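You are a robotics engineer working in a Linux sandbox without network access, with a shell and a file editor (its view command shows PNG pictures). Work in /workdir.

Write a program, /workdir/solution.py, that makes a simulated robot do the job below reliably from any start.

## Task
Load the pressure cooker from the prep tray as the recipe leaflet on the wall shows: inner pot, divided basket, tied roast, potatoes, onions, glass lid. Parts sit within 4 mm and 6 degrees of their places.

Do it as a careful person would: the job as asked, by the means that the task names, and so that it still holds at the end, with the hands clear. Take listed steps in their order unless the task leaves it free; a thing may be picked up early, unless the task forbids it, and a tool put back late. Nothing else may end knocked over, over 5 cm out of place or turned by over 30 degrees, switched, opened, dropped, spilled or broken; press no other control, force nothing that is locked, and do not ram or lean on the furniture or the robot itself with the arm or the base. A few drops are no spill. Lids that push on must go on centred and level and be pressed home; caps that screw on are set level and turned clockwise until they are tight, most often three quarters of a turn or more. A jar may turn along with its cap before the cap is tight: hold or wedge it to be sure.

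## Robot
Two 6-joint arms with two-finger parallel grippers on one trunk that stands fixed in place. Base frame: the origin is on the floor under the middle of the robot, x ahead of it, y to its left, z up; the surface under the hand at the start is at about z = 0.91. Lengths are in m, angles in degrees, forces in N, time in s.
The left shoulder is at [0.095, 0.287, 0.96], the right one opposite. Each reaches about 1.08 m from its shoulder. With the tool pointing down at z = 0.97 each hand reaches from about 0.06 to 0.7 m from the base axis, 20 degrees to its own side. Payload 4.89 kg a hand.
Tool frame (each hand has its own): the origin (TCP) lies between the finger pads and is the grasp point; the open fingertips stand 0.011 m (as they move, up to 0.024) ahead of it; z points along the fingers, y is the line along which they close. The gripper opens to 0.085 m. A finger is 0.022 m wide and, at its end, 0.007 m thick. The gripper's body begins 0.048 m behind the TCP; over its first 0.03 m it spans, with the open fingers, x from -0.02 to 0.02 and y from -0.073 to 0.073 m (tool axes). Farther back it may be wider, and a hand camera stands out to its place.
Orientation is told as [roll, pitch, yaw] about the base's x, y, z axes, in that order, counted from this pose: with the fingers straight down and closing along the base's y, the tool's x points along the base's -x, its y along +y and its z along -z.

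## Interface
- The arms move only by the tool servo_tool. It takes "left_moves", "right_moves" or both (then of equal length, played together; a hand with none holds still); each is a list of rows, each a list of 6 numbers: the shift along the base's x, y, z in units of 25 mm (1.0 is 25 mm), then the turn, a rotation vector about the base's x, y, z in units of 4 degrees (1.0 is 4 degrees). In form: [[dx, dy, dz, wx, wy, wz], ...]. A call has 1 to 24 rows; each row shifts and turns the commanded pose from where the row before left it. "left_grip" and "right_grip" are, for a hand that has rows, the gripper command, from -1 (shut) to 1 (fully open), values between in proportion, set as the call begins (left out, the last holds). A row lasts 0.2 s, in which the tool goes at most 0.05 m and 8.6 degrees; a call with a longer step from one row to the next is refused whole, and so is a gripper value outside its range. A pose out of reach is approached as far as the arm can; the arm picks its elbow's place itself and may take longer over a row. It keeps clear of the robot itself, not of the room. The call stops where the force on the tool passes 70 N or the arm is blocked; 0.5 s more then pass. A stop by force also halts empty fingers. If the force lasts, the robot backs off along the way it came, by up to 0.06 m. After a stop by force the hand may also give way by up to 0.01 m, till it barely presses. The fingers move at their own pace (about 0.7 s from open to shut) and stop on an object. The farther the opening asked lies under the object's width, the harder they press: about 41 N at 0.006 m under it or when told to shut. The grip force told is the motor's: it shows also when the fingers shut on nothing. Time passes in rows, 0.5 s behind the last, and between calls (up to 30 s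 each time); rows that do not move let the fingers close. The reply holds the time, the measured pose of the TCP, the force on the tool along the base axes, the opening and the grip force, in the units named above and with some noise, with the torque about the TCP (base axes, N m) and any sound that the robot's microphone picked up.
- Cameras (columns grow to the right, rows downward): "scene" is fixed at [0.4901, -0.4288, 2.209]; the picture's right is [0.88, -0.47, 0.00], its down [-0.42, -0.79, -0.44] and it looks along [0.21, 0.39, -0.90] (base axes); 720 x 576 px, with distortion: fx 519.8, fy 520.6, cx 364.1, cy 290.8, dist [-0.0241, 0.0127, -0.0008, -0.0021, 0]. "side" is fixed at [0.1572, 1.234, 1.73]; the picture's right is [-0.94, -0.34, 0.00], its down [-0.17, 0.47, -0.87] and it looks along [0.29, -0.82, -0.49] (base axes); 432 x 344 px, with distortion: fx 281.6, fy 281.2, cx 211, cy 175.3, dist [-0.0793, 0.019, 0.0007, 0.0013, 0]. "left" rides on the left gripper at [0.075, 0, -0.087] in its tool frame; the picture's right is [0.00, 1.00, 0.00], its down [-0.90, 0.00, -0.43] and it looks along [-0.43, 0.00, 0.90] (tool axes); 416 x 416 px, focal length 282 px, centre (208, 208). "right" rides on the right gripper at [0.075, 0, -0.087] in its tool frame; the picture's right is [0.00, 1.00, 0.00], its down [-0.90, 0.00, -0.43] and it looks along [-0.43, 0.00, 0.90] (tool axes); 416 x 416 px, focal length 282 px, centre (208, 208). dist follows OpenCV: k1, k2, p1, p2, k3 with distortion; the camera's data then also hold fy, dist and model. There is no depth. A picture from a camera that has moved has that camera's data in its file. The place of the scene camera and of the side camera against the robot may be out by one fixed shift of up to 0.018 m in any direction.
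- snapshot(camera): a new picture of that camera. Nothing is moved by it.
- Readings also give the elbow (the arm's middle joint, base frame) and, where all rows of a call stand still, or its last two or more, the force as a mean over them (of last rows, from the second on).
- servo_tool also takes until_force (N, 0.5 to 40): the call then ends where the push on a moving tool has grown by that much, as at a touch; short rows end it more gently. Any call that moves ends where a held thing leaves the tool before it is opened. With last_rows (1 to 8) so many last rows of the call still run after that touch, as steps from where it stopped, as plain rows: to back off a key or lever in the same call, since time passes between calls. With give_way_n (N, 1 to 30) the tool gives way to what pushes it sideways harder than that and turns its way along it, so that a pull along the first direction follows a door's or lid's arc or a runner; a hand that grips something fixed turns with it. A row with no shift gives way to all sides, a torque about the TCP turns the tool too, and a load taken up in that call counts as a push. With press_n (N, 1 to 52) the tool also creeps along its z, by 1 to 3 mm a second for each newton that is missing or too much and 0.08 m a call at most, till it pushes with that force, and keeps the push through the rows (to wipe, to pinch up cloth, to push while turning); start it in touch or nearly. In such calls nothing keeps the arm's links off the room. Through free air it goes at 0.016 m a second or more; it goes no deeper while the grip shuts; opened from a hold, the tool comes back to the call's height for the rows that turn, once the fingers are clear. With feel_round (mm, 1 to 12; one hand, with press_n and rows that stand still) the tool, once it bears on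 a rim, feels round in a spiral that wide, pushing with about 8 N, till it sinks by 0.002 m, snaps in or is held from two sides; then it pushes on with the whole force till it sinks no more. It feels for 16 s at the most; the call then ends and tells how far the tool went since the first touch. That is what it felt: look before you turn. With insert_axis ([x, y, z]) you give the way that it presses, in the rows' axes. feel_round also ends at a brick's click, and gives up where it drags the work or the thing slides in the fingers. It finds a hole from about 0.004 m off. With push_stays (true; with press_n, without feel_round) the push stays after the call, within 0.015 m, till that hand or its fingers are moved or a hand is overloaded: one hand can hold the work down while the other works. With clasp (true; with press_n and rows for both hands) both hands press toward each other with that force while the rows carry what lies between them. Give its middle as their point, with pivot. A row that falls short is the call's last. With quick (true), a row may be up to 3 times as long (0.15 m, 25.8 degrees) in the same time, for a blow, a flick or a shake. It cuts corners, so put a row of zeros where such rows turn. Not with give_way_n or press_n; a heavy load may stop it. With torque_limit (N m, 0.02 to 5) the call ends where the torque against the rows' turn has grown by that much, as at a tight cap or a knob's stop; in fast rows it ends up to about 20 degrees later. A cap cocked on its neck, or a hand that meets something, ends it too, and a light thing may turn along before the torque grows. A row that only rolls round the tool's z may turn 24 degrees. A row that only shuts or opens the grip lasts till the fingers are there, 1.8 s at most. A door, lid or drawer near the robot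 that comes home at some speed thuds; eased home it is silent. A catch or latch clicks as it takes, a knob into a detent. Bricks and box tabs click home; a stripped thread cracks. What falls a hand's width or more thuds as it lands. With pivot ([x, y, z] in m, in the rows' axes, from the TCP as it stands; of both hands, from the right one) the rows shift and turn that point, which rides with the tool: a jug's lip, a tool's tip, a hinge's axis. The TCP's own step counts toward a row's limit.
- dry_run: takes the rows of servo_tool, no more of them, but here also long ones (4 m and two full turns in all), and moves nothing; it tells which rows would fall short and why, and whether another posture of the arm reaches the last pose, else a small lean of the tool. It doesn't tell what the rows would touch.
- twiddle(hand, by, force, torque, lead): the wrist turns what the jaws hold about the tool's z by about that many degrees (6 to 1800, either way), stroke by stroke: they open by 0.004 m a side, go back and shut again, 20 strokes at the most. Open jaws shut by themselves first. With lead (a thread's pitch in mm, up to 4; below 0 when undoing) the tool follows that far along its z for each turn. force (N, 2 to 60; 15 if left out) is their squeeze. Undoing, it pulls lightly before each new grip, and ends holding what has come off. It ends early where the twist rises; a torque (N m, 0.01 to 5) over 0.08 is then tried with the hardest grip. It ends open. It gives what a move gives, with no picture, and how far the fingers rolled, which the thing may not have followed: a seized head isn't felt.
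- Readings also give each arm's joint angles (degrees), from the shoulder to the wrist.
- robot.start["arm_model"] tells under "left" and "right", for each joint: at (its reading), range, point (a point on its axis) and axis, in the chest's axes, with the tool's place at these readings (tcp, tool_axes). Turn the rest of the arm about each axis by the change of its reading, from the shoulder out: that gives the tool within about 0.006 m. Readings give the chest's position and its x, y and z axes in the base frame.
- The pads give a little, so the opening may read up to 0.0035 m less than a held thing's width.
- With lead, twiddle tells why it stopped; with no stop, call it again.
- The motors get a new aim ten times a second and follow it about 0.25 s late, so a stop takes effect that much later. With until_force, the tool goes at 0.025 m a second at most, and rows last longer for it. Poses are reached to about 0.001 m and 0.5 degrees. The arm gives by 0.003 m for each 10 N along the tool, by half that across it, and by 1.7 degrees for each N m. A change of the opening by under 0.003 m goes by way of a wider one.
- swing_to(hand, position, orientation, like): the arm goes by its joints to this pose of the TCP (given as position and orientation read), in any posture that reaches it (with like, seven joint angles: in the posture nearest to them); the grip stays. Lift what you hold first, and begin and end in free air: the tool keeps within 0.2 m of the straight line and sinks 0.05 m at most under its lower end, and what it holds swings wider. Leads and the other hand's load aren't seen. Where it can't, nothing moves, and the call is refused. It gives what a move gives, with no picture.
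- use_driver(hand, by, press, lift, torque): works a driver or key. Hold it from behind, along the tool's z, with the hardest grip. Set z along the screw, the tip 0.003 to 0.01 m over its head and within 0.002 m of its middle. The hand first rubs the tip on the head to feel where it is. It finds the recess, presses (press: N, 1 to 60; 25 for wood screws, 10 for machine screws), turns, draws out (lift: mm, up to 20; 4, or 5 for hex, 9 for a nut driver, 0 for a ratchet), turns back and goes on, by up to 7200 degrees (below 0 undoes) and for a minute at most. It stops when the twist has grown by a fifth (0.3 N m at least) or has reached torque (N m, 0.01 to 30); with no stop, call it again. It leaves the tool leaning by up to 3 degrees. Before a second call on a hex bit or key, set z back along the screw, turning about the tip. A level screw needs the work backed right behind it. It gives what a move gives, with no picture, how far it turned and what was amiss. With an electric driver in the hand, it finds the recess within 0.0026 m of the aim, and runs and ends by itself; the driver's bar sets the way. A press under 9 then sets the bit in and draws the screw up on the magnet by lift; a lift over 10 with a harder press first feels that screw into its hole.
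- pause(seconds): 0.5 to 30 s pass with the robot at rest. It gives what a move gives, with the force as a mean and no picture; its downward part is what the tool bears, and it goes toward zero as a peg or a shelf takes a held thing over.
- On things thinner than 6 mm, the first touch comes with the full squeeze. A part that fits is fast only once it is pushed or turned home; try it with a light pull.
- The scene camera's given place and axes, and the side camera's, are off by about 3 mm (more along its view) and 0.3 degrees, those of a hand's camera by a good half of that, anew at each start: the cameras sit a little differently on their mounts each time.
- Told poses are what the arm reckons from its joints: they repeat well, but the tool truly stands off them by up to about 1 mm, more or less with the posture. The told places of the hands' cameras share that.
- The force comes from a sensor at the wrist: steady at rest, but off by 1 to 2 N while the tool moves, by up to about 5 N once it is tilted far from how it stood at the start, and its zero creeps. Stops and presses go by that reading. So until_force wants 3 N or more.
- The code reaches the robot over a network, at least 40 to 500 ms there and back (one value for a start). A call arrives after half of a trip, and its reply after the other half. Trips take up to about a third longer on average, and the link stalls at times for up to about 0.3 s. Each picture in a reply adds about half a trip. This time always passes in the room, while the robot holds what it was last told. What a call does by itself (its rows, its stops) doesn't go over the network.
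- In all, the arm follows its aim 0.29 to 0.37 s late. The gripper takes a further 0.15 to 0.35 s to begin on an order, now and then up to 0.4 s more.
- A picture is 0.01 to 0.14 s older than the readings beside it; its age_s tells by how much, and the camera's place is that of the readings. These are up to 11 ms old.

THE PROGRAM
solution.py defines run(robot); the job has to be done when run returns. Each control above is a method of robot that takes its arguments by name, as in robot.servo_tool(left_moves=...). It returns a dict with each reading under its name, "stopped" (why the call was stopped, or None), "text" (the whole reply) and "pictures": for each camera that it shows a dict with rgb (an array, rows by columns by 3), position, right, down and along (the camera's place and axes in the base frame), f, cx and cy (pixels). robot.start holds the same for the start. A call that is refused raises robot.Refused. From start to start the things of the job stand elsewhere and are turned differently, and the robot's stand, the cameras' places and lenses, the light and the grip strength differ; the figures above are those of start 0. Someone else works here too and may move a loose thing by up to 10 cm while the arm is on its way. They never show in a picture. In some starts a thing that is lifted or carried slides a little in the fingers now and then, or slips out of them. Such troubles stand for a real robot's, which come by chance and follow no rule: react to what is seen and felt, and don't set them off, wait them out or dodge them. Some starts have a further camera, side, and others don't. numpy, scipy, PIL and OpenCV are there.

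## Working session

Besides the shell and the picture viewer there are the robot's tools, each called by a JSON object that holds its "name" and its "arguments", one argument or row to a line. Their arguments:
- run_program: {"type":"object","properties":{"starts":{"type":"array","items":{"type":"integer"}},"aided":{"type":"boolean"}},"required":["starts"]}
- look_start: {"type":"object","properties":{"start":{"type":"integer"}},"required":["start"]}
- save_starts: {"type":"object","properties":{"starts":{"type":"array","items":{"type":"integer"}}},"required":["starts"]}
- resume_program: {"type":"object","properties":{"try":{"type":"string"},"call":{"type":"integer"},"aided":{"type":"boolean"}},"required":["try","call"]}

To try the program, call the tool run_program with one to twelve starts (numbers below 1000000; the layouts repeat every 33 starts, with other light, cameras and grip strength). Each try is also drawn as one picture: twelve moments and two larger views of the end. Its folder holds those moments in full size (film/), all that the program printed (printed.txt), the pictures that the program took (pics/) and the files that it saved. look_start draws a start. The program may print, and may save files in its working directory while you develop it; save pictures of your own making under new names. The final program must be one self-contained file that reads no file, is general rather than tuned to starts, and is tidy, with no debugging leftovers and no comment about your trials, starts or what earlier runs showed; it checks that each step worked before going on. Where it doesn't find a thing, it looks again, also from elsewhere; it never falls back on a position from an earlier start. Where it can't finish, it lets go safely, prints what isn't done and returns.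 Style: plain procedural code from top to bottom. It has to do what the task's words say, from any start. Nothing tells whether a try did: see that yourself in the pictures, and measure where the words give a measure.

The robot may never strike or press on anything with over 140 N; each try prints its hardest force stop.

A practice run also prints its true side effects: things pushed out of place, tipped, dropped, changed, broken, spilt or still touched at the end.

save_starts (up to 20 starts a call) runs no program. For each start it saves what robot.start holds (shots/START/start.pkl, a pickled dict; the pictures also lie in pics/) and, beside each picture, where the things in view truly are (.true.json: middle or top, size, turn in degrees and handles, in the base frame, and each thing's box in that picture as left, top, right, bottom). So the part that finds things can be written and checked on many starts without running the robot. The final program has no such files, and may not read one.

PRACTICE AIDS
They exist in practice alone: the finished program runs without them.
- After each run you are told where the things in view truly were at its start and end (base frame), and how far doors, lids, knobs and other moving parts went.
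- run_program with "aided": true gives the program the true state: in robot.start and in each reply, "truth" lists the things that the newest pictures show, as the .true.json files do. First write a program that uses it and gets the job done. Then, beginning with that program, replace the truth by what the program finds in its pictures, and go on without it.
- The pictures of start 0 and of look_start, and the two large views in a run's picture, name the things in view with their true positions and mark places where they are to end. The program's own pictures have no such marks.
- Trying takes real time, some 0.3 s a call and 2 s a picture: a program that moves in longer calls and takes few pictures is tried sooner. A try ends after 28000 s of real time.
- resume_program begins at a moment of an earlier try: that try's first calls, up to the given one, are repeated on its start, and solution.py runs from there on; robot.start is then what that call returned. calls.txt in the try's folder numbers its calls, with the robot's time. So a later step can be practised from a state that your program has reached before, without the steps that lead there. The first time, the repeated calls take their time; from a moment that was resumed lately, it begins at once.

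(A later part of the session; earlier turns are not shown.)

```bash
cd /workdir; ls dev runs; cat dev/vis.py
```

```text
dev:
base.py
cam.py
clear.py
e1.py
e2.py
e3.py
e4.py
griprect.py
h.py
job1.py
job2.py
kin.py
leaf.py
leaf2.py
lib.py
lm.py
meas.py
models.py
mont.py
mounts.pkl
ov.py
shape.py
st.py
t1.py
t10.py
t11.py
t12.py
t2.py
t3.py
t4.py
t5.py
t6.py
t7.py
t8.py
t9.py
tmp_map.py
vegstat.py
vis.py

runs:
003_start4
004_start0
005_start0
006_start0
007_start0
008_start10
009_start0
010_start1
010_start2
010_start3
010_start5
010_start6
010_start7
011_start1
011_start10
011_start13
011_start17
011_start21
011_start24
011_start27
011_start3
011_start31
011_start4
011_start6
011_start8
012_start8
013_start0
013_start13
013_start21
013_start24
013_start3
013_start8
import itertools

import cv2
import numpy as np
from scipy.spatial.transform import Rotation


def rpy(roll, pitch, yaw):
    return Rotation.from_euler('xyz', [roll, pitch, yaw], degrees=True)


def tip_length(width):
    """How far the fingertips stand ahead of the TCP at this opening."""
    return 0.024 - 0.0572 * (1 - np.cos(np.arcsin((width / 2 - 0.005) / 0.0572)))


def project(view, points):
    local = (points - view['eye']) @ view['axes'].T
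    return local[..., :2] / np.maximum(local[..., 2:], 1e-3) * view['f'] + view['centre']


def sample(image, pixels):
    """Interpolated values of an image at pixels of any shape; 0 outside of it."""
    flat = pixels.reshape(-1, 2).astype(np.float32)
    padded = np.resize(flat, (-(-len(flat) // 1024), 1024, 2))
    values = cv2.remap(image, padded, None, cv2.INTER_LINEAR).reshape(-1, *image.shape[2:])
    return values[:len(flat)].reshape(pixels.shape[:-1] + image.shape[2:])


def gripper_mask(view, tcp, turn, width):
    """1 where a hand camera sees past its own gripper, else 0."""
    half, tip = width / 2, -tip_length(width)
    finger = [(0.011, half + y, tip + z) for y in (0, 0.0135) for z in (0, 0.04)]
    links = [(0.019, half + 0.002, tip + 0.043), (0.014, half + 0.014, tip + 0.03), (0.014, half + 0.033, tip + 0.047),
             (0.014, 0.066 + 0.24 * half, 0.06 + 0.55 * half), (0.019, 0.006, 0.08)]
    palm = [(0.015, y, z) for y in (-0.001, 0.033) for z in (0.046, 0.08)]
    free = np.ones(view['tones'].shape[:2], np.float32)
    for part, side in itertools.product((finger, links, palm), (1, -1)):
        corners = np.vstack([np.array(part) * [x, side, 1] for x in (1, -1)])
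        cv2.fillConvexPoly(free, cv2.convexHull(project(view, tcp + turn.apply(corners)).astype(np.int32)), 0)
    return cv2.erode(free, np.ones((7, 7)), borderValue=0)


def make_view(picture, tcp, turn, width, mount):
    """A picture with its camera, as log brightness, redness and yellowness."""
    red, green, blue = np.log(picture['rgb'].astype(np.float32) + 10).transpose(2, 0, 1)
    view = {'eye': np.array(picture['position']) + turn.apply(mount), 'f': picture['f'], 'fields': {},
            'axes': np.array([picture['right'], picture['down'], picture['along']]),
            'centre': np.array([picture['cx'], picture['cy']]),
            'tones': np.dstack([(red + green + blue) / 3, red - green, green - blue])}
    view['free'] = gripper_mask(view, tcp, turn, width)
    return view


def edge_field(view, cue, blur):
    """Contrast-normalised edges: 'dark', 'light' and 'red' tell the inner side, 'any' is a doubled angle."""
    if (cue, blur) not in view['fields']:
        weights = {'any': [1, 1.5, 1.5], 'tint': [1, 6, 5], 'dark': [1, 0, 0], 'light': [-1, 0, 0], 'red': [0, -1, 0], 'pale': [0, 1, 0]}[cue]
        tones = cv2.GaussianBlur(view['tones'] * np.float32(weights), (0, 0), blur)
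        dv, du = np.gradient(tones, axis=(0, 1))
        power = (du ** 2 + dv ** 2).sum(2)
        if cue in ('any', 'tint'):
            field = np.dstack([(du ** 2 - dv ** 2).sum(2), 2 * (du * dv).sum(2)]) / np.sqrt(power + 1e-9)[..., None]
        else:
            field = np.dstack([du.sum(2), dv.sum(2)])
        level = np.sqrt(cv2.GaussianBlur(power, (0, 0), 2 + 2 * blur)) + 0.03 / blur
        view['fields'][cue, blur] = field / level[..., None]
    return view['fields'][cue, blur]


def outline(cue, length, width=None, corner=None, top=0.0, bottom=None, swell=0.0, across=None, count=72):
    """A level circle (length is its radius) or rounded box (half sizes), swollen all round by swell."""
    width = length if width is None else width
    corner = width if corner is None else corner
    angles = np.linspace(0, 2 * np.pi, 720, endpoint=False) + 1e-3
    normals = np.c_[np.cos(angles), np.sin(angles)]
    path = np.sign(normals) * [length - corner, width - corner] + corner * normals
    steps = np.linalg.norm(np.diff(path + swell * normals, axis=0, append=(path + swell * normals)[:1]), axis=1)
    spots = (np.arange(count) + 0.5) / count * steps.sum()
    x, y, nx, ny = (np.interp(spots, np.cumsum(steps) - steps, values, period=steps.sum()) for values in (*path.T, *normals.T))
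    if across is not None:
        x, y, nx, ny = across - y, x, -ny, nx
    return {'cue': cue, 'points': np.c_[x, y, np.full(count, top)], 'normals': np.c_[nx, ny, np.zeros(count)],
            'depth': 0.0 if bottom is None else top - bottom, 'swell': swell}


def trace(part, view, places, turns):
    """Pixels and outward picture normals of an outline for many poses at once."""
    eyes = np.einsum('cji,cj->ci', turns, view['eye'] - places)
    rays = part['points'] - eyes[:, None]
    rays[..., 2] -= part['depth'] * ((rays * part['normals']).sum(2) < 0)
    outward = np.cross(np.cross(part['normals'], [0, 0, 1]), rays)
    outward /= np.linalg.norm(outward, axis=2, keepdims=True)
    to_camera = (view['axes'] @ turns).transpose(0, 2, 1)
    local = (rays + part['swell'] * outward) @ to_camera
    normals = (outward @ to_camera)[..., :2]
    pixels = local[..., :2] / np.maximum(local[..., 2:], 1e-3) * view['f'] + view['centre']
    return pixels, normals / np.linalg.norm(normals, axis=2, keepdims=True)


def match(model, views, places, turns, blur):
    """How well the model's outlines lie on edges, for many places and rotation matrices at once."""
    turns = np.broadcast_to(turns, (len(places), 3, 3))
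    total, seen = np.zeros(len(places)), np.zeros(len(places))
    for view, part in itertools.product(views, model):
        near = (np.abs(project(view, places) - view['centre']) < 2 * view['centre']).all(1)
        if not near.any():
            continue
        pixels, normals = trace(part, view, places[near], turns[near])
        if part['cue'] in ('any', 'tint'):
            normals = np.dstack([normals[..., 0] ** 2 - normals[..., 1] ** 2, 2 * normals[..., 0] * normals[..., 1]])
        free = sample(view['free'], pixels)
        total[near] += (free * (sample(edge_field(view, part['cue'], blur), pixels) * normals).sum(2)).sum(1)
        seen[near] += free.sum(1)
    return total / np.maximum(seen, 0.6 * sum(len(part['points']) for part in model))


def refine(model, views, place, turn, twists, pivot=None, span=1):
    """Climb to the best match nearby along twists (rows of a shift and a turn about the pivot); first look span steps wide."""
    pivot = place if pivot is None else pivot
    for blur, scale in ((2.0, 1), (1.3, 0.5), (0.8, 0.2), (0.8, 0.07)):
        for _ in range(8):
            counts = sorted(range(-span, span + 1), key=abs)
            moves = scale * np.array(list(itertools.product(counts, repeat=len(twists)))) @ twists
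            turns = Rotation.from_rotvec(moves[:, 3:], degrees=True)
            places = pivot + turns.apply(place - pivot) + moves[:, :3]
            scores = match(model, views, places, (turns * turn).as_matrix(), blur)
            best, span = scores.argmax(), 1
            place, turn, pivot = places[best], turns[int(best)] * turn, pivot + moves[best, :3]
            if best == 0:
                break
    return place, turn, scores[best]


STRIP = ((0.0440, 0.0495), (-0.0040, 0.0255))


def mount_error(views, tcps, turns):
    """Where a camera truly sits against its told place, from the light side strips of the open finger pads."""
    (inner, outer), (low, high) = STRIP
    along, across = np.linspace(low, high - 0.002, 20), np.linspace(inner + 0.001, outer - 0.001, 12)
    edges = [(np.full(20, inner), along, (-1, 0)), (np.full(20, outer), along, (1, 0)), (across, np.full(12, high), (0, 1))]
    best = np.zeros(3)
    for blur, step, reach in ((2.0, 0.0008, 8), (0.8, 0.0002, 5)):
        shifts = best + step * np.array(list(itertools.product(range(-reach, reach + 1), repeat=3)))
        scores = np.zeros(len(shifts))
        for view, tcp, turn in zip(views, tcps, turns):
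            for (y, z, (ny, nz)), side in itertools.product(edges, (1, -1)):
                points = np.c_[np.full(len(y), -0.011), side * y, z]
                ends = project(view, tcp + turn.apply(points[[0, -1, 0]] + [[0, 0, 0], [0, 0, 0], [0, side * ny * 0.001, nz * 0.001]]))
                normal = (ends[1] - ends[0])[::-1] * [1, -1]
                normal *= np.sign(normal @ (ends[2] - ends[0])) / np.linalg.norm(normal)
                pixels = project(view, tcp + (points - shifts[:, None]) @ turn.as_matrix().T)
                scores += (sample(edge_field(view, 'light', blur), pixels) @ normal).sum(1)
        best = shifts[scores.argmax()]
    return best
```

```bash
cd /workdir; cat dev/models.py; cat dev/lib.py
```

```text
MODELS = {
    'cooker': [outline('dark', 0.1151, top=-0.0013, count=120)],
    'pot': [outline('any', 0.1205, count=72), outline('any', 0.1081, top=-0.004, count=96)],
    'basket': [outline('any', 0.097, top=0.069, count=96)]
    + [outline('red', 0.0152, 0.0004, 0.0003, top=0.127, bottom=0.1115, swell=0.0037, across=x, count=36) for x in (0.09, -0.09)],
    'divider': [outline('red', 0.0175, 0.0015, 0.0003, top=0.079, bottom=0.055, swell=0.0024, count=48)],
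    'roast': [outline(cue, 0.0505, 0.0115, 0.004, top=0.0075, bottom=-0.0075, swell=0.0163) for cue in ('red', 'any')]
    + [outline('pale', 0.011, 0.0014, 0.0003, top=0.028, across=0.024 * k, count=16) for k in range(-2, 3)],
    'potato': [outline('red', 0.0001, top=-0.001, swell=0.0226, count=48)],
    'onion': [outline('tint', 0.0003, top=-0.0025, swell=0.0225, count=48)],
    'lid': [outline('any', 0.1205, top=0.0104, count=96), outline('dark', 0.0166, top=0.0426, bottom=0.024, swell=0.006, count=48)],
}
# Height over a thing's origin, and the range of brightness, redness and yellowness there against the counter's.
SKINS = {
    'divider': (0.07, (-2.0, 0.4, -0.3), (0.6, 1.6, 0.3)),
    'roast': (0.0, (-2.0, 0.15, -0.35), (0.6, 1.2, 0.15)),
    'potato': (0.0, (-1.2, 0.26, -0.25), (0.6, 0.7, 0.13)),
    'onion': (0.0, (-0.6, -0.2, -0.13), (1.2, 0.08, 0.16)),
    'lid': (0.045, (-4.0, -0.4, -0.6), (-0.6, 0.2, 0.2)),
}
TURNED = ('basket', 'divider', 'roast')


FLAT = np.array([[0.002, 0, 0, 0, 0, 0], [0, 0.002, 0, 0, 0, 0], [0, 0, 0, 0, 0, 2.0]])


def search(kind, views, middle, reach, tries=4):
    """Places, turns and scores, best first, of what looks like this kind within reach (x, y) of middle."""
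    model = MODELS[kind]
    blur = 2.0 if kind in ('divider', 'potato', 'onion') else 3.0
    step = 0.003 * blur * (views[0]['eye'][2] - middle[2]) + 0.0005
    grid = middle + [[x, y, 0] for x in np.arange(-reach[0], reach[0], step) for y in np.arange(-reach[1], reach[1], step)]
    if kind in SKINS:
        height, low, high = SKINS[kind]
        alike = np.zeros(len(grid), bool)
        for view in views:
            pixels = project(view, grid + [0, 0, height])
            tones = sample(cv2.blur(view['tones'], (3, 3) if kind == 'divider' else (9, 9)), pixels) - view['counter']
            alike |= (sample(view['free'], pixels) > 0.5) & (tones > low).all(1) & (tones < high).all(1)
        grid = grid[alike]
    if not len(grid):
        return []
    yaws = range(-90, 90, 15) if kind in ('divider', 'roast') else [0]
    rough = model[:1] if kind in TURNED else model
    scores = np.max([match(rough, views, grid, rpy(0, 0, yaw).as_matrix(), blur) for yaw in yaws], 0)
    turns = Rotation.from_euler('z', np.arange(-90, 90, 3 if kind in TURNED else 180)[:, None], degrees=True)
    found = []
    while len(found) < tries and scores.max() > 0.1:
        place = grid[scores.argmax()]
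        scores[np.linalg.norm(grid - place, axis=1) < 0.02] = 0
        turn = turns[int(match(model, views, np.tile(place, (len(turns), 1)), turns.as_matrix(), blur).argmax())]
        found.append(refine(model, views, place, turn, FLAT[:2 + (kind in TURNED)], span=2))
    found.sort(key=lambda fit: -fit[2])
    return [fit for n, fit in enumerate(found) if all(np.linalg.norm(fit[0] - other[0]) > 0.03 for other in found[:n])]
import numpy as np, cv2, pickle, json
from scipy.spatial.transform import Rotation as Rot
np.set_printoptions(precision=4, suppress=True, linewidth=200)
S={}
SHOULDER={'left':np.array([0.06,0.42,0.96]),'right':np.array([0.06,-0.42,0.96])}
CAM=np.array([-0.075,0,0.087]); SIGHT=np.array([0.4305,0,-0.9026]); UP=np.array([0,0,1.]); ZERO=np.zeros(3)
def rpy(r,p,y): return Rot.from_euler('xyz',[r,p,y],degrees=True)
def at(xy,z): return np.array([xy[0],xy[1],z],float)
def heading(a): return np.array([np.cos(np.radians(a)),np.sin(np.radians(a)),0])
import io,builtins
BUF=io.StringIO()
def print(*a): builtins.print(*a,file=BUF)
def pose(h): return np.array(S['now'][h+'_position'],float), rpy(*S['now'][h+'_orientation'])
def init(robot):
    S.update(robot=robot,now=robot.start,log=[],calls=0); S['aim']={h:pose(h)[1] for h in SHOULDER}; S['truth']={}
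def stretch(h,p,R):
    z=R.apply([0,0,-1.]); w=p-0.242*z-SHOULDER[h]; d=np.hypot(w[0],w[1])
    a=np.degrees(np.arctan2(w[1],w[0])+np.sign(SHOULDER[h][1])*np.arcsin(min(1,0.134/d)))
    e=heading(a); n=np.cross(UP,e); ax=np.cross(z,n); ax/=np.linalg.norm(ax)
    return np.linalg.norm(w+np.sign(SHOULDER[h][1])*0.134*n-0.1*ax)
def leaned(h,point,R,off):
    lo,hi=0.,50.
    f=lambda t:(point-(rpy(0,-t,0)*R).apply(off),rpy(0,-t,0)*R)
    if stretch(h,*f(0))<=0.808: return f(0)
    for _ in range(12):
        m=(lo+hi)/2
        if stretch(h,*f(m))>0.808: lo=m
        else: hi=m
    return f(hi)
def servo(h,rows,**kw):
    S['now']=S['robot'].servo_tool(**{h+'_moves':[list(map(float,r)) for r in rows]},**kw); S['calls']+=1
    return S['now']['stopped']
def go(h,point=None,R=None,off=ZERO,step=0.04,rest=1,**kw):
    p0,R0=pose(h); A=R0; R=S['aim'][h] if R is None else R; off=np.array(off,float)
    a=p0+R0.apply(off); b=a if point is None else np.array(point,float); rv=(R*A.inv()).as_rotvec()
    n=max(1,int(np.linalg.norm(b-a)/step))
    while True:
        s=np.arange(1,n+1)/n; s=s-0.6*np.sin(2*np.pi*s)/(2*np.pi)*(1 if 'until_force' not in kw else 0)
        P=[(p0,R0)]+[leaned(h,a+(b-a)*t,Rot.from_rotvec(rv*t)*A,off) for t in s]
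        rows=np.array([np.r_[(q[0]-p[0])/0.025,(q[1]*p[1].inv()).as_rotvec(degrees=True)/4] for p,q in zip(P,P[1:])])
        k=max(np.linalg.norm(rows[:,:3],axis=1).max()*0.025/step,np.linalg.norm(rows[:,3:],axis=1).max()*4/8)
        if k<=1.02 or n>150: break
        n=int(np.ceil(n*min(k,2)))
    rows=list(rows)+[np.zeros(6)]*rest; S['aim'][h]=R; S['want']=P[-1]
    for i in range(0,len(rows),24):
        st=servo(h,rows[i:i+24],**kw)
        if st: print('   STOP',st[:90]); return st
def grip(h,w,n=1): servo(h,[np.zeros(6)]*n,**{h+'_grip':float(np.clip(w/0.0425-1,-1,1))})
def brief(h,tag=''):
    r=S['now']; p,R=pose(h); w=S.get('want',(p,R))
    print('#%d'%S['calls'],tag,'t',r['time_s'],'p',r[h+'_position'],'o',r[h+'_orientation'],'err',np.round((p-w[0])*1000,1),'F',r[h+'_force'],'T',r[h+'_torque'],'w',r[h+'_gripper_width'],r[h+'_grip_force'],[l for l in r['text'].split('\n') if 'ound' in l and 'round' not in l or 'short' in l])
def snap(h,tag):
    r=S['robot'].snapshot(camera=h); S['calls']+=1; c=r['pictures'][h]
    t=r.get('truth',[]); t=t if isinstance(t,list) else t['things']
    S['truth']=t
    S['log'].append(dict(tag=tag,call=S['calls'],cam=h,pic={k:v for k,v in c.items()},truth=t,now={k:v for k,v in r.items() if k not in('pictures','truth')}))
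    return c
def true(name,near=None,say=True):
    t=[x for x in S['truth'] if x['name']==name]
    if near is not None: t.sort(key=lambda x:np.linalg.norm(np.array(x['centre'][:2])-near[:2]))
    for x in t:
        if say: print('      TRUE',name,x['centre'],'yaw',x.get('yaw'),'tilt',x.get('tilt'),x.get('foot_top_z'))
    return t
def view(h,T,d,el=70,az=0,**kw): return go(h,T,rpy(0,el-64.5,az),CAM+d*SIGHT,**kw)
def save():
    pickle.dump(S['log'],open('log.pkl','wb')); open('notes.txt','w').write(BUF.getvalue())
```

```bash
cd /workdir; cat dev/job2.py; cat dev/e4.py
```

```text
L='left'; PARK={'left':[0.42,0.5,1.36],'right':[0.3,-0.62,1.3]}
def wrap(a,p=360): return (a+p/2)%p-p/2
def rise(h,z,**kw):
    p=pose(h)[0]
    if p[2]<z: return go(h,at(p,z),**kw)
def survey():
    seen=[]
    for h,ys in (('right',(-0.15,-0.45)),('left',(0.72,0.44,0.16))):
        for y in ys:
            go(h,[0.43,y,1.40],rpy(0,0,0)); snap(h,'survey'); seen+=S['truth']
        if h=='right': go(h,PARK[h])
    S['seen']=seen
def seen(name):
    out=[]
    for x in S['seen']:
        if x['name']==name and all(np.linalg.norm(np.array(x['centre'])-o)>0.02 for o in out): out.append(np.array(x['centre']))
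    return out
def cooker():
    c=at(seen('glass lid')[0]+[0.011,-0.296,0],1.152); S['c']=c; S['psi']=-2.
    view(L,c+[-0.158,0,-0.15],0.33,el=50); snap(L,'panel'); rise(L,1.3)
    view(L,c,0.28); snap(L,'cooker'); S['c']=at(true('pressure cooker')[0]['centre'],1.152)
def spot(a,l,z): return at(S['c']+a*heading(S['psi'])+l*heading(S['psi']+90),z)
def rim_view(tag):
    view(L,S['c'],0.28,left_grip=1); snap(L,tag)
def peek(tag,l=0):
    rise(L,1.19); go(L,spot(-0.01,l,1.20),rpy(0,0,S['psi']),left_grip=1); go(L,spot(-0.01,l,1.17)); snap(L,tag)
def G(w): return float(np.clip(w/0.0425-1,-1,1))
def inhand(h,name,tag,dz=0):
    snap(h,tag); p,R=pose(h); t=true(name,p)[0]; off=R.inv().apply(np.array(t['centre'])-p); print('   OFF',tag,off,'w',S['now'][h+'_gripper_width'],S['now'][h+'_grip_force'])
    return R.inv().apply(np.array(t['centre'])+[0,0,dz]-p)
def held(h,st=None):
    if S['now'][h+'_gripper_width']<0.004 or st and 'left the tool' in st: snap(h,'lost'); snap('scene','lost'); print('LOST',[(x['name'],x['centre'],x.get('tilt')) for x in S['truth'] if 'key' not in x['name']]); raise RuntimeError('lost')
def pot():
    p=at(seen('inner pot')[0],1.075); view(L,p,0.30,el=80); snap(L,'pot'); p=at(true('inner pot')[0]['centre'],1.075)
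    R=rpy(-20,0,90)
    for k in range(3):
        T=p+[-0.121,0,-0.001]+R.apply([0,-0.007,-0.010])
        go(L,T+R.apply([0,0,0.07]),R,left_grip=G(0.04)); snap(L,'pot pre'); q=at(true('inner pot')[0]['centre'],1.075)
        if np.linalg.norm(q-p)<0.003: break
        p=q; print('MOVED')
    go(L,T,until_force=8,step=0.005); brief(L,'pot at'); grip(L,0,2); brief(L,'shut'); inhand(L,'inner pot','pot shut')
    held(L,go(L,pose(L)[0]+[0,0,0.04],step=0.01)); inhand(L,'inner pot','pot held')
    held(L,rise(L,1.335,step=0.025)); p=pose(L)[0]; held(L,go(L,[min(p[0],S['c'][0]-0.113),S['c'][1],1.335],step=0.025))
    off=inhand(L,'inner pot','pot held')
    held(L,go(L,at(S['c'],1.152+0.012+0.083),off=off,step=0.02)); brief(L,'over'); off=inhand(L,'inner pot','pot over')
    go(L,spot(-0.001,0,1.11),off=off,step=0.005,until_force=8); brief(L,'in');go(L,spot(-0.002,0,1.075),off=off,step=0.003,until_force=5); brief(L,'in'); true('inner pot')
    go(L,pose(L)[0]+[0,0,0.003]); grip(L,0.04,2); brief(L,'open')
    go(L,pose(L)[0]+R.apply([0,0,0.06])); rim_view('pot placed'); t=true('inner pot')[0]; print('   RES pot',np.array(t['centre'][:2])-S['c'][:2])
    for k in range(2):
        e=S['c']-at(t['centre'],1.152); d=np.linalg.norm(e)
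        if d<0.0015: break
        u=e/d; a=np.degrees(np.arctan2(u[1],u[0])); R=rpy(0,0,wrap(a-90,180)); 
        go(L,at(S['c']+u*0.085,1.19),R,off=[0,0,-0.024],left_grip=-1); go(L,at(S['c']+u*0.085,1.152),off=[0,0,-0.024],step=0.01)
        go(L,at(S['c']+u*(0.108-0.0135),1.152),off=[0,0,-0.024],step=0.002); brief(L,'pushed')
        go(L,at(S['c']+u*0.085,1.152),off=[0,0,-0.024],step=0.01);go(L,at(S['c']+u*0.085,1.19),off=[0,0,-0.024])
        rim_view('pot placed'); t=true('inner pot')[0]; print('   RES pot nudged',np.array(t['centre'][:2])-S['c'][:2])
def basket():
    p=at(seen('roasting basket')[0],0.98); rise(L,1.3); view(L,p,0.27,el=80); snap(L,'basket')
    for k in range(3):
        t=true('roasting basket')[0]; p=at(t['centre'],t['foot_top_z'][0]+0.13+0.003*bool(t['tilt'])); a=wrap(t['yaw']+90,180)
        s=1 if a<0 else -1
        R=rpy(0,0,a+90*s); T=p-0.090*heading(a)+[0,0,0.024-0.014]
        go(L,T+[0,0,0.06],R,left_grip=G(0.035)); snap(L,'basket pre'); u=true('roasting basket')[0]
        if np.linalg.norm(np.array(u['centre'])-t['centre'])<0.003: break
        print('MOVED')
    go(L,T,until_force=8,step=0.005); brief(L,'basket at'); grip(L,0,2); brief(L,'shut'); inhand(L,'roasting basket','basket shut')
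    held(L,go(L,pose(L)[0]+[0,0,0.04],step=0.01)); inhand(L,'roasting basket','basket held')
    held(L,rise(L,1.33,step=0.025)); R=rpy(0,0,S['psi']+90*s); held(L,go(L,spot(-0.33,0,1.33),R,step=0.025))
    off=inhand(L,'roasting basket','basket held',-0.065)
    held(L,go(L,at(S['c'],1.19),off=off,step=0.025)); brief(L,'over'); inhand(L,'roasting basket','basket over')
    go(L,at(S['c'],1.075),off=off,step=0.005,until_force=6); brief(L,'in')
    go(L,spot(-0.001,0,1.05),rpy(0,3,0)*R,off=off,step=0.005,until_force=6); brief(L,'in')
    go(L,spot(-0.001,0,1.0),off=off,step=0.003,until_force=3); brief(L,'in'); snap(L,'basket in'); true('roasting basket')
    go(L,pose(L)[0]+[0,0,0.002]); grip(L,0.015,2); brief(L,'open')
    go(L,pose(L)[0]+[0,0,0.04],step=0.01); peek('basket placed'); t=S['b']=true('roasting basket')[0]; print('   RES basket',np.array(t['centre'][:2])-S['c'][:2],wrap(t['yaw']+92,180)); true('inner pot')
def rel(t):
    b=S['b']; ba=wrap(b['yaw']+90,180); d=np.array(t['centre'])-b['centre']; return np.array([d@heading(ba),d@heading(ba+90),t['centre'][2]])
def divider(p,side):
    rise(L,1.23); go(L,[p[0],p[1],1.23]); view(L,at(p,0.98),0.2,el=75); snap(L,'divider')
    pitch=next((t for t in range(9) if stretch(L,spot(0,side*0.035,1.155),rpy(0,-t,0))<0.806),9)
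    for k in range(3):
        t=true('basket divider',p)[0]; p=at(t['centre'],t['foot_top_z'][1]); a=wrap(t['yaw']+90,180)
        R=rpy(0,-pitch,a); T=p+R.apply([0,0,0.024-0.017])
        go(L,T+[0,0,0.05],R,left_grip=G(0.03)); snap(L,'divider pre'); u=true('basket divider',p)[0]
        if np.linalg.norm(np.array(u['centre'])-t['centre'])<0.003: break
        print('MOVED')
    go(L,T,until_force=8,step=0.005); brief(L,'div at'); grip(L,0,2); inhand(L,'basket divider','divider shut')
    held(L,go(L,pose(L)[0]+[0,0,0.03],step=0.01)); held(L,rise(L,1.29,step=0.03)); off=inhand(L,'basket divider','divider held',-0.041)
    b=S['b']; ba=wrap(b['yaw']+90,180); q=np.array(b['centre'])+side*0.035*heading(ba+90)
    held(L,go(L,at(q,1.20),rpy(0,-pitch,ba),off=off,step=0.03)); brief(L,'over')
    go(L,at(q,1.08),off=off,step=0.015); inhand(L,'basket divider','divider over')
    go(L,at(q,1.0),off=off,step=0.004,until_force=6); brief(L,'in')
    go(L,pose(L)[0]+[0,0,0.002]); grip(L,0.02,2); go(L,pose(L)[0]+[0,0,0.04],step=0.015); peek('divider placed'); S['b']=true('roasting basket')[0]; t=true('basket divider',q)[0]; print('   RES divider',rel(t),t['tilt'])
def roast():
    p=seen('tied roast')[0]; rise(L,1.23); go(L,[p[0],p[1],1.23]); view(L,p,0.22,el=75); snap(L,'roast')
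    for k in range(3):
        t=true('tied roast')[0]; p=np.array(t['centre']); a=wrap(t['yaw'],180)
        R=rpy(0,-22,a); T=p-0.035*heading(a)+R.apply([0,0,0.019-0.005])
        go(L,T+R.apply([0,0,0.07]),R); snap(L,'roast pre'); u=true('tied roast')[0]
        if np.linalg.norm(np.array(u['centre'])-t['centre'])<0.003: break
        print('MOVED')
    S['relay']=p
    go(L,T,until_force=8,step=0.005); brief(L,'roast at')
    for w in (0.052,0.0512,0.0504):
        grip(L,w,2); brief(L,'shut')
        if S['now']['left_grip_force']>17: break
    inhand(L,'tied roast','roast shut')
    held(L,go(L,pose(L)[0]+[0,0,0.03],step=0.01)); held(L,rise(L,1.23,step=0.025)); off=inhand(L,'tied roast','roast held')
    b=S['b']; ba=wrap(b['yaw']+90,180); q=np.array(b['centre'])+0.003*heading(ba)
    held(L,go(L,at(q,1.215),rpy(0,-22,ba),off=off,step=0.025)); brief(L,'over'); inhand(L,'tied roast','roast over')
    go(L,at(q,1.19),off=off,step=0.015); go(L,at(q,1.135),rpy(0,0,ba),off=off,step=0.015); inhand(L,'tied roast','roast low')
    go(L,at(q,1.04),off=off,step=0.003,until_force=5); brief(L,'in'); snap(L,'roast in'); true('tied roast')
    go(L,pose(L)[0]+[0,0,0.003]); grip(L,0.064,2); brief(L,'open'); go(L,pose(L)[0]+[0,0,0.05],step=0.015); peek('roast placed'); S['b']=true('roasting basket')[0]; t=true('tied roast')[0]; print('   RES roast',rel(t),t['yaw'],t['tilt'])
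def pickveg(h,name,p):
    rise(h,1.2); go(h,[p[0],p[1],1.2],rpy(0,0,0)); view(h,p,0.22,el=70); snap(h,'veg')
    for k in range(3):
        t=true(name,p)[0]; p=np.array(t['centre']); nb=[np.array(x['centre'])-p for x in S['truth'] if x['name'] in('red potato','white onion') and x is not t]
        yaw=max(range(-75,76,15),key=lambda a:min([0.06]+[np.linalg.norm(n-s*0.038*heading(a+90)) for n in nb for s in(1,-1)])-1e-5*abs(a))
        R=rpy(0,0,yaw); T=p+R.apply([0,0,0.021-0.005])
        go(h,T+R.apply([0,0,0.06]),R,**{h+'_grip':G(0.062)}); snap(h,'veg pre'); u=true(name,p,False)[0]
        if np.linalg.norm(np.array(u['centre'])-t['centre'])<0.003: break
        print('MOVED')
    go(h,T,until_force=8,step=0.005); brief(h,'veg at'); grip(h,0,2); inhand(h,name,'veg shut')
def veg(name,p,al,side):
    if np.linalg.norm((p-SHOULDER[L])[:2])>0.80:
        rise(L,1.22); go(L,PARK[L],rpy(0,0,0)); h='right'; pickveg(h,name,p); held(h,rise(h,1.03)); off=inhand(h,name,'veg held'); p=at(S['relay'],0.937)
        held(h,go(h,at(p,1.01),rpy(0,0,0),off=off)); go(h,at(p,0.96),off=off); go(h,at(p,0.93),off=off,step=0.003,until_force=3); grip(h,0.062,2); rise(h,1.15); go(h,PARK[h],right_grip=1)
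    pickveg(L,name,p)
    held(L,rise(L,1.22,step=0.03)); off=inhand(L,name,'veg held')
    b=S['b']; ba=wrap(b['yaw']+90,180); q=np.array(b['centre'])+al*heading(ba)+side*0.063*heading(ba+90); k=np.sign(al)
    held(L,go(L,at(q,1.2),rpy(-4*k*side,-7,ba+side*(90-20*k)),off=off,step=0.03)); brief(L,'over'); inhand(L,name,'veg over')
    go(L,at(q,1.13),off=off,step=0.015)
    go(L,at(q,1.036+0.019),off=off,step=0.004,until_force=3); brief(L,'in'); snap(L,'veg in'); true(name,q)
    grip(L,0.052,2); go(L,pose(L)[0]+[0,0,0.06],step=0.015); peek('veg placed',side*0.035); S['b']=true('roasting basket')[0]; print('   RES veg',[rel(t) for t in true(name,q,False) if t['centre'][2]>1])
def lid():
    p=at(seen('glass lid')[0],0.93); rise(L,1.25); go(L,[p[0]-0.25,p[1]-0.05,1.25]); view(L,p,0.33,el=55,az=25); snap(L,'lid')
    for k in range(3):
        t=true('glass lid')[0]; p=at(t['centre'],0.945); R=rpy(0,-25,25); T=p+R.apply([0,0,0.017])
        go(L,T+R.apply([0,0,0.07]),R,left_grip=G(0.065)); snap(L,'lid pre'); u=true('glass lid')[0]
        if np.linalg.norm(np.array(u['centre'])-t['centre'])<0.003: break
        print('MOVED')
    go(L,T,until_force=8,step=0.005); brief(L,'lid at'); grip(L,0,2); brief(L,'shut'); inhand(L,'glass lid','lid shut')
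    held(L,go(L,pose(L)[0]+[-0.015,0,0.04],step=0.01)); inhand(L,'glass lid','lid held')
    held(L,rise(L,1.245,step=0.025)); off=inhand(L,'glass lid','lid held',-0.0245)
    held(L,go(L,at(S['c'],1.19),rpy(0,-25,23),off=off,step=0.025)); inhand(L,'glass lid','lid over')
    go(L,at(S['c'],1.14),off=off,step=0.003,until_force=8); brief(L,'in'); snap(L,'lid in'); true('glass lid')
    grip(L,0.065,2); go(L,pose(L)[0]+R.apply([0,0,0.06]),step=0.015); rim_view('lid placed'); t=true('glass lid')[0]; print('   RES lid',np.array(t['centre'])-S['c'],t['yaw'],t['tilt'])
def run(robot):
    init(robot)
    try:
        survey(); cooker(); pot(); basket()
        d=sorted(seen('basket divider'),key=lambda p:-p[1]); divider(d[0],1); divider(d[1],-1); roast()
        for name,side in (('red potato',-1),('white onion',1)):
            for p,al in zip(sorted(seen(name),key=lambda p:-p[1]),(0.025,-0.025)): veg(name,p,al,side)
        lid(); go(L,PARK[L],rpy(0,0,0))
    except Exception as e:
        import traceback; print(traceback.format_exc()); builtins.print(repr(e))
    finally: save()
L='left'
def G(w): return float(np.clip(w/0.0425-1,-1,1))
def tr(name,r=None):
    t=(r or S['now'])['truth']; t=t if isinstance(t,list) else t['things']
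    return [x for x in t if x['name']==name][0]
def look(tag):
    snap(L,tag); t=true('inner pot',say=False)[0]; p,R=pose(L); r=S['now']
    print(tag,'pot',np.round((np.array(t['centre'])-S['c'])*1000),'tilt',t['tilt'],'p',np.round((p-S['c'])*1000,1),'w',r['left_gripper_width'],r['left_grip_force'],'F',r['left_force'],'T',r['left_torque'][1],'o',r['left_orientation'],[l for l in r['text'].split('\n') if 'hud' in l or 'ound:' in l])
    return t
def rise(h,z,**kw):
    p=pose(h)[0]
    if p[2]<z: return go(h,at(p,z),**kw)
def run(robot):
    init(robot); n=START[tuple(robot.start['left_position'])]; var={8:0,3:1,24:0,21:1,0:2,13:2}[n]
    try:
        p=at(tr('inner pot')['centre'],1.075); S['c']=c=at(np.array(tr('glass lid')['centre'])+[0.011,-0.296,0],1.152)
        go('right',[0.3,-0.62,1.3]); rise(L,1.3)
        view(L,c,0.28); snap(L,'cooker'); S['c']=c=at(true('pressure cooker')[0]['centre'],1.152)
        view(L,p,0.30,el=80); snap(L,'pot'); p=at(true('inner pot')[0]['centre'],1.075)
        th,D=11.5,0.051; a=0.005
        for k in range(3):
            for az in (0,-30,-60):
                R=rpy(-th,0,90+az); T=at(p,1.075-D)-0.110*heading(az)-R.apply([0,a,-0.024]); q,Q=pose(L)
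                A=T+R.apply([0,0,0.08])
                rows=[np.r_[(A-q)/0.025,(R*Q.inv()).as_rotvec(degrees=True)/4].tolist(),np.r_[(T-A)/0.025,0,0,0].tolist(),[0,0,(1.32-T[2])/0.025,0,0,0]]
                d=robot.dry_run(left_moves=rows); print('DRY',az,np.linalg.norm((T+R.apply([0,0,0.242])-SHOULDER[L])[:2]),{k:v for k,v in d.items() if k in('stopped','text')})
                if 'short' not in d['text']: break
            go(L,A,R,left_grip=G(0.04)); snap(L,'pot pre'); q=at(true('inner pot')[0]['centre'],1.075)
            if np.linalg.norm(q-p)<0.003: break
            p=q; print('MOVED')
        go(L,T,until_force=8,step=0.005); grip(L,0,2); look('pot shut')
        go(L,pose(L)[0]+[0,0,0.04],step=0.01); look('pot held'); rise(L,1.31,step=0.025); p=pose(L)[0]
        R=rpy(-th,0,90); go(L,[min(p[0],c[0]-0.113),c[1],1.31],R,step=0.025)
        t=look('pot held'); p,Q=pose(L); off=Q.inv().apply(np.array(t['centre'])-p)
        go(L,at(c,1.152+0.012+0.083),off=off,step=0.02); look('pot over')
        go(L,at(c,1.15),off=off,step=0.006); go(L,at(c,1.07),off=off,step=0.003,until_force=5); look('pot in')
        go(L,pose(L)[0]+[0,0,0.002])
        if var==0:
            for w in np.arange(0.0135,0.041,0.0035): grip(L,w,1); look('open')
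        if var==1: grip(L,0.04,2); look('open')
        if var==2:
            for k in range(8):
                go(L,pose(L)[0]+[-0.0005,0,0],left_grip=G(0.0135+0.0035*k)); look('open')
            grip(L,0.045,2); look('open')
        R=rpy(0,0,90)
        def shift(e):
            t=look('before'); T=at(t['centre'],1.178)+[-0.1145,0,0]
            go(L,T+[0,0,0.01],R,left_grip=G(0.03)); go(L,T,step=0.005); grip(L,0,1); look(' grip')
            go(L,pose(L)[0]+[0,0,0.003],rest=0); look(' up'); go(L,pose(L)[0]+[e[0],e[1]*1.5,0],step=0.002); look(' moved'); go(L,pose(L)[0]+[0,0,-0.003]); look(' down'); grip(L,0.03,1); print('   asked',np.round(e[:2]*1000)); return look('after')
        go(L,pose(L)[0]+[0,0,0.03]); t=look('placed')
        t=shift(c-t['centre']); t=shift(c+[-0.004,0.002,0]-t['centre']); t=shift(c-t['centre']); t=shift(c+[0.004,-0.002,0]-t['centre']); t=shift(c-t['centre'])
    except Exception as e:
        import traceback; print(traceback.format_exc()); builtins.print(repr(e))
    finally: save()
```

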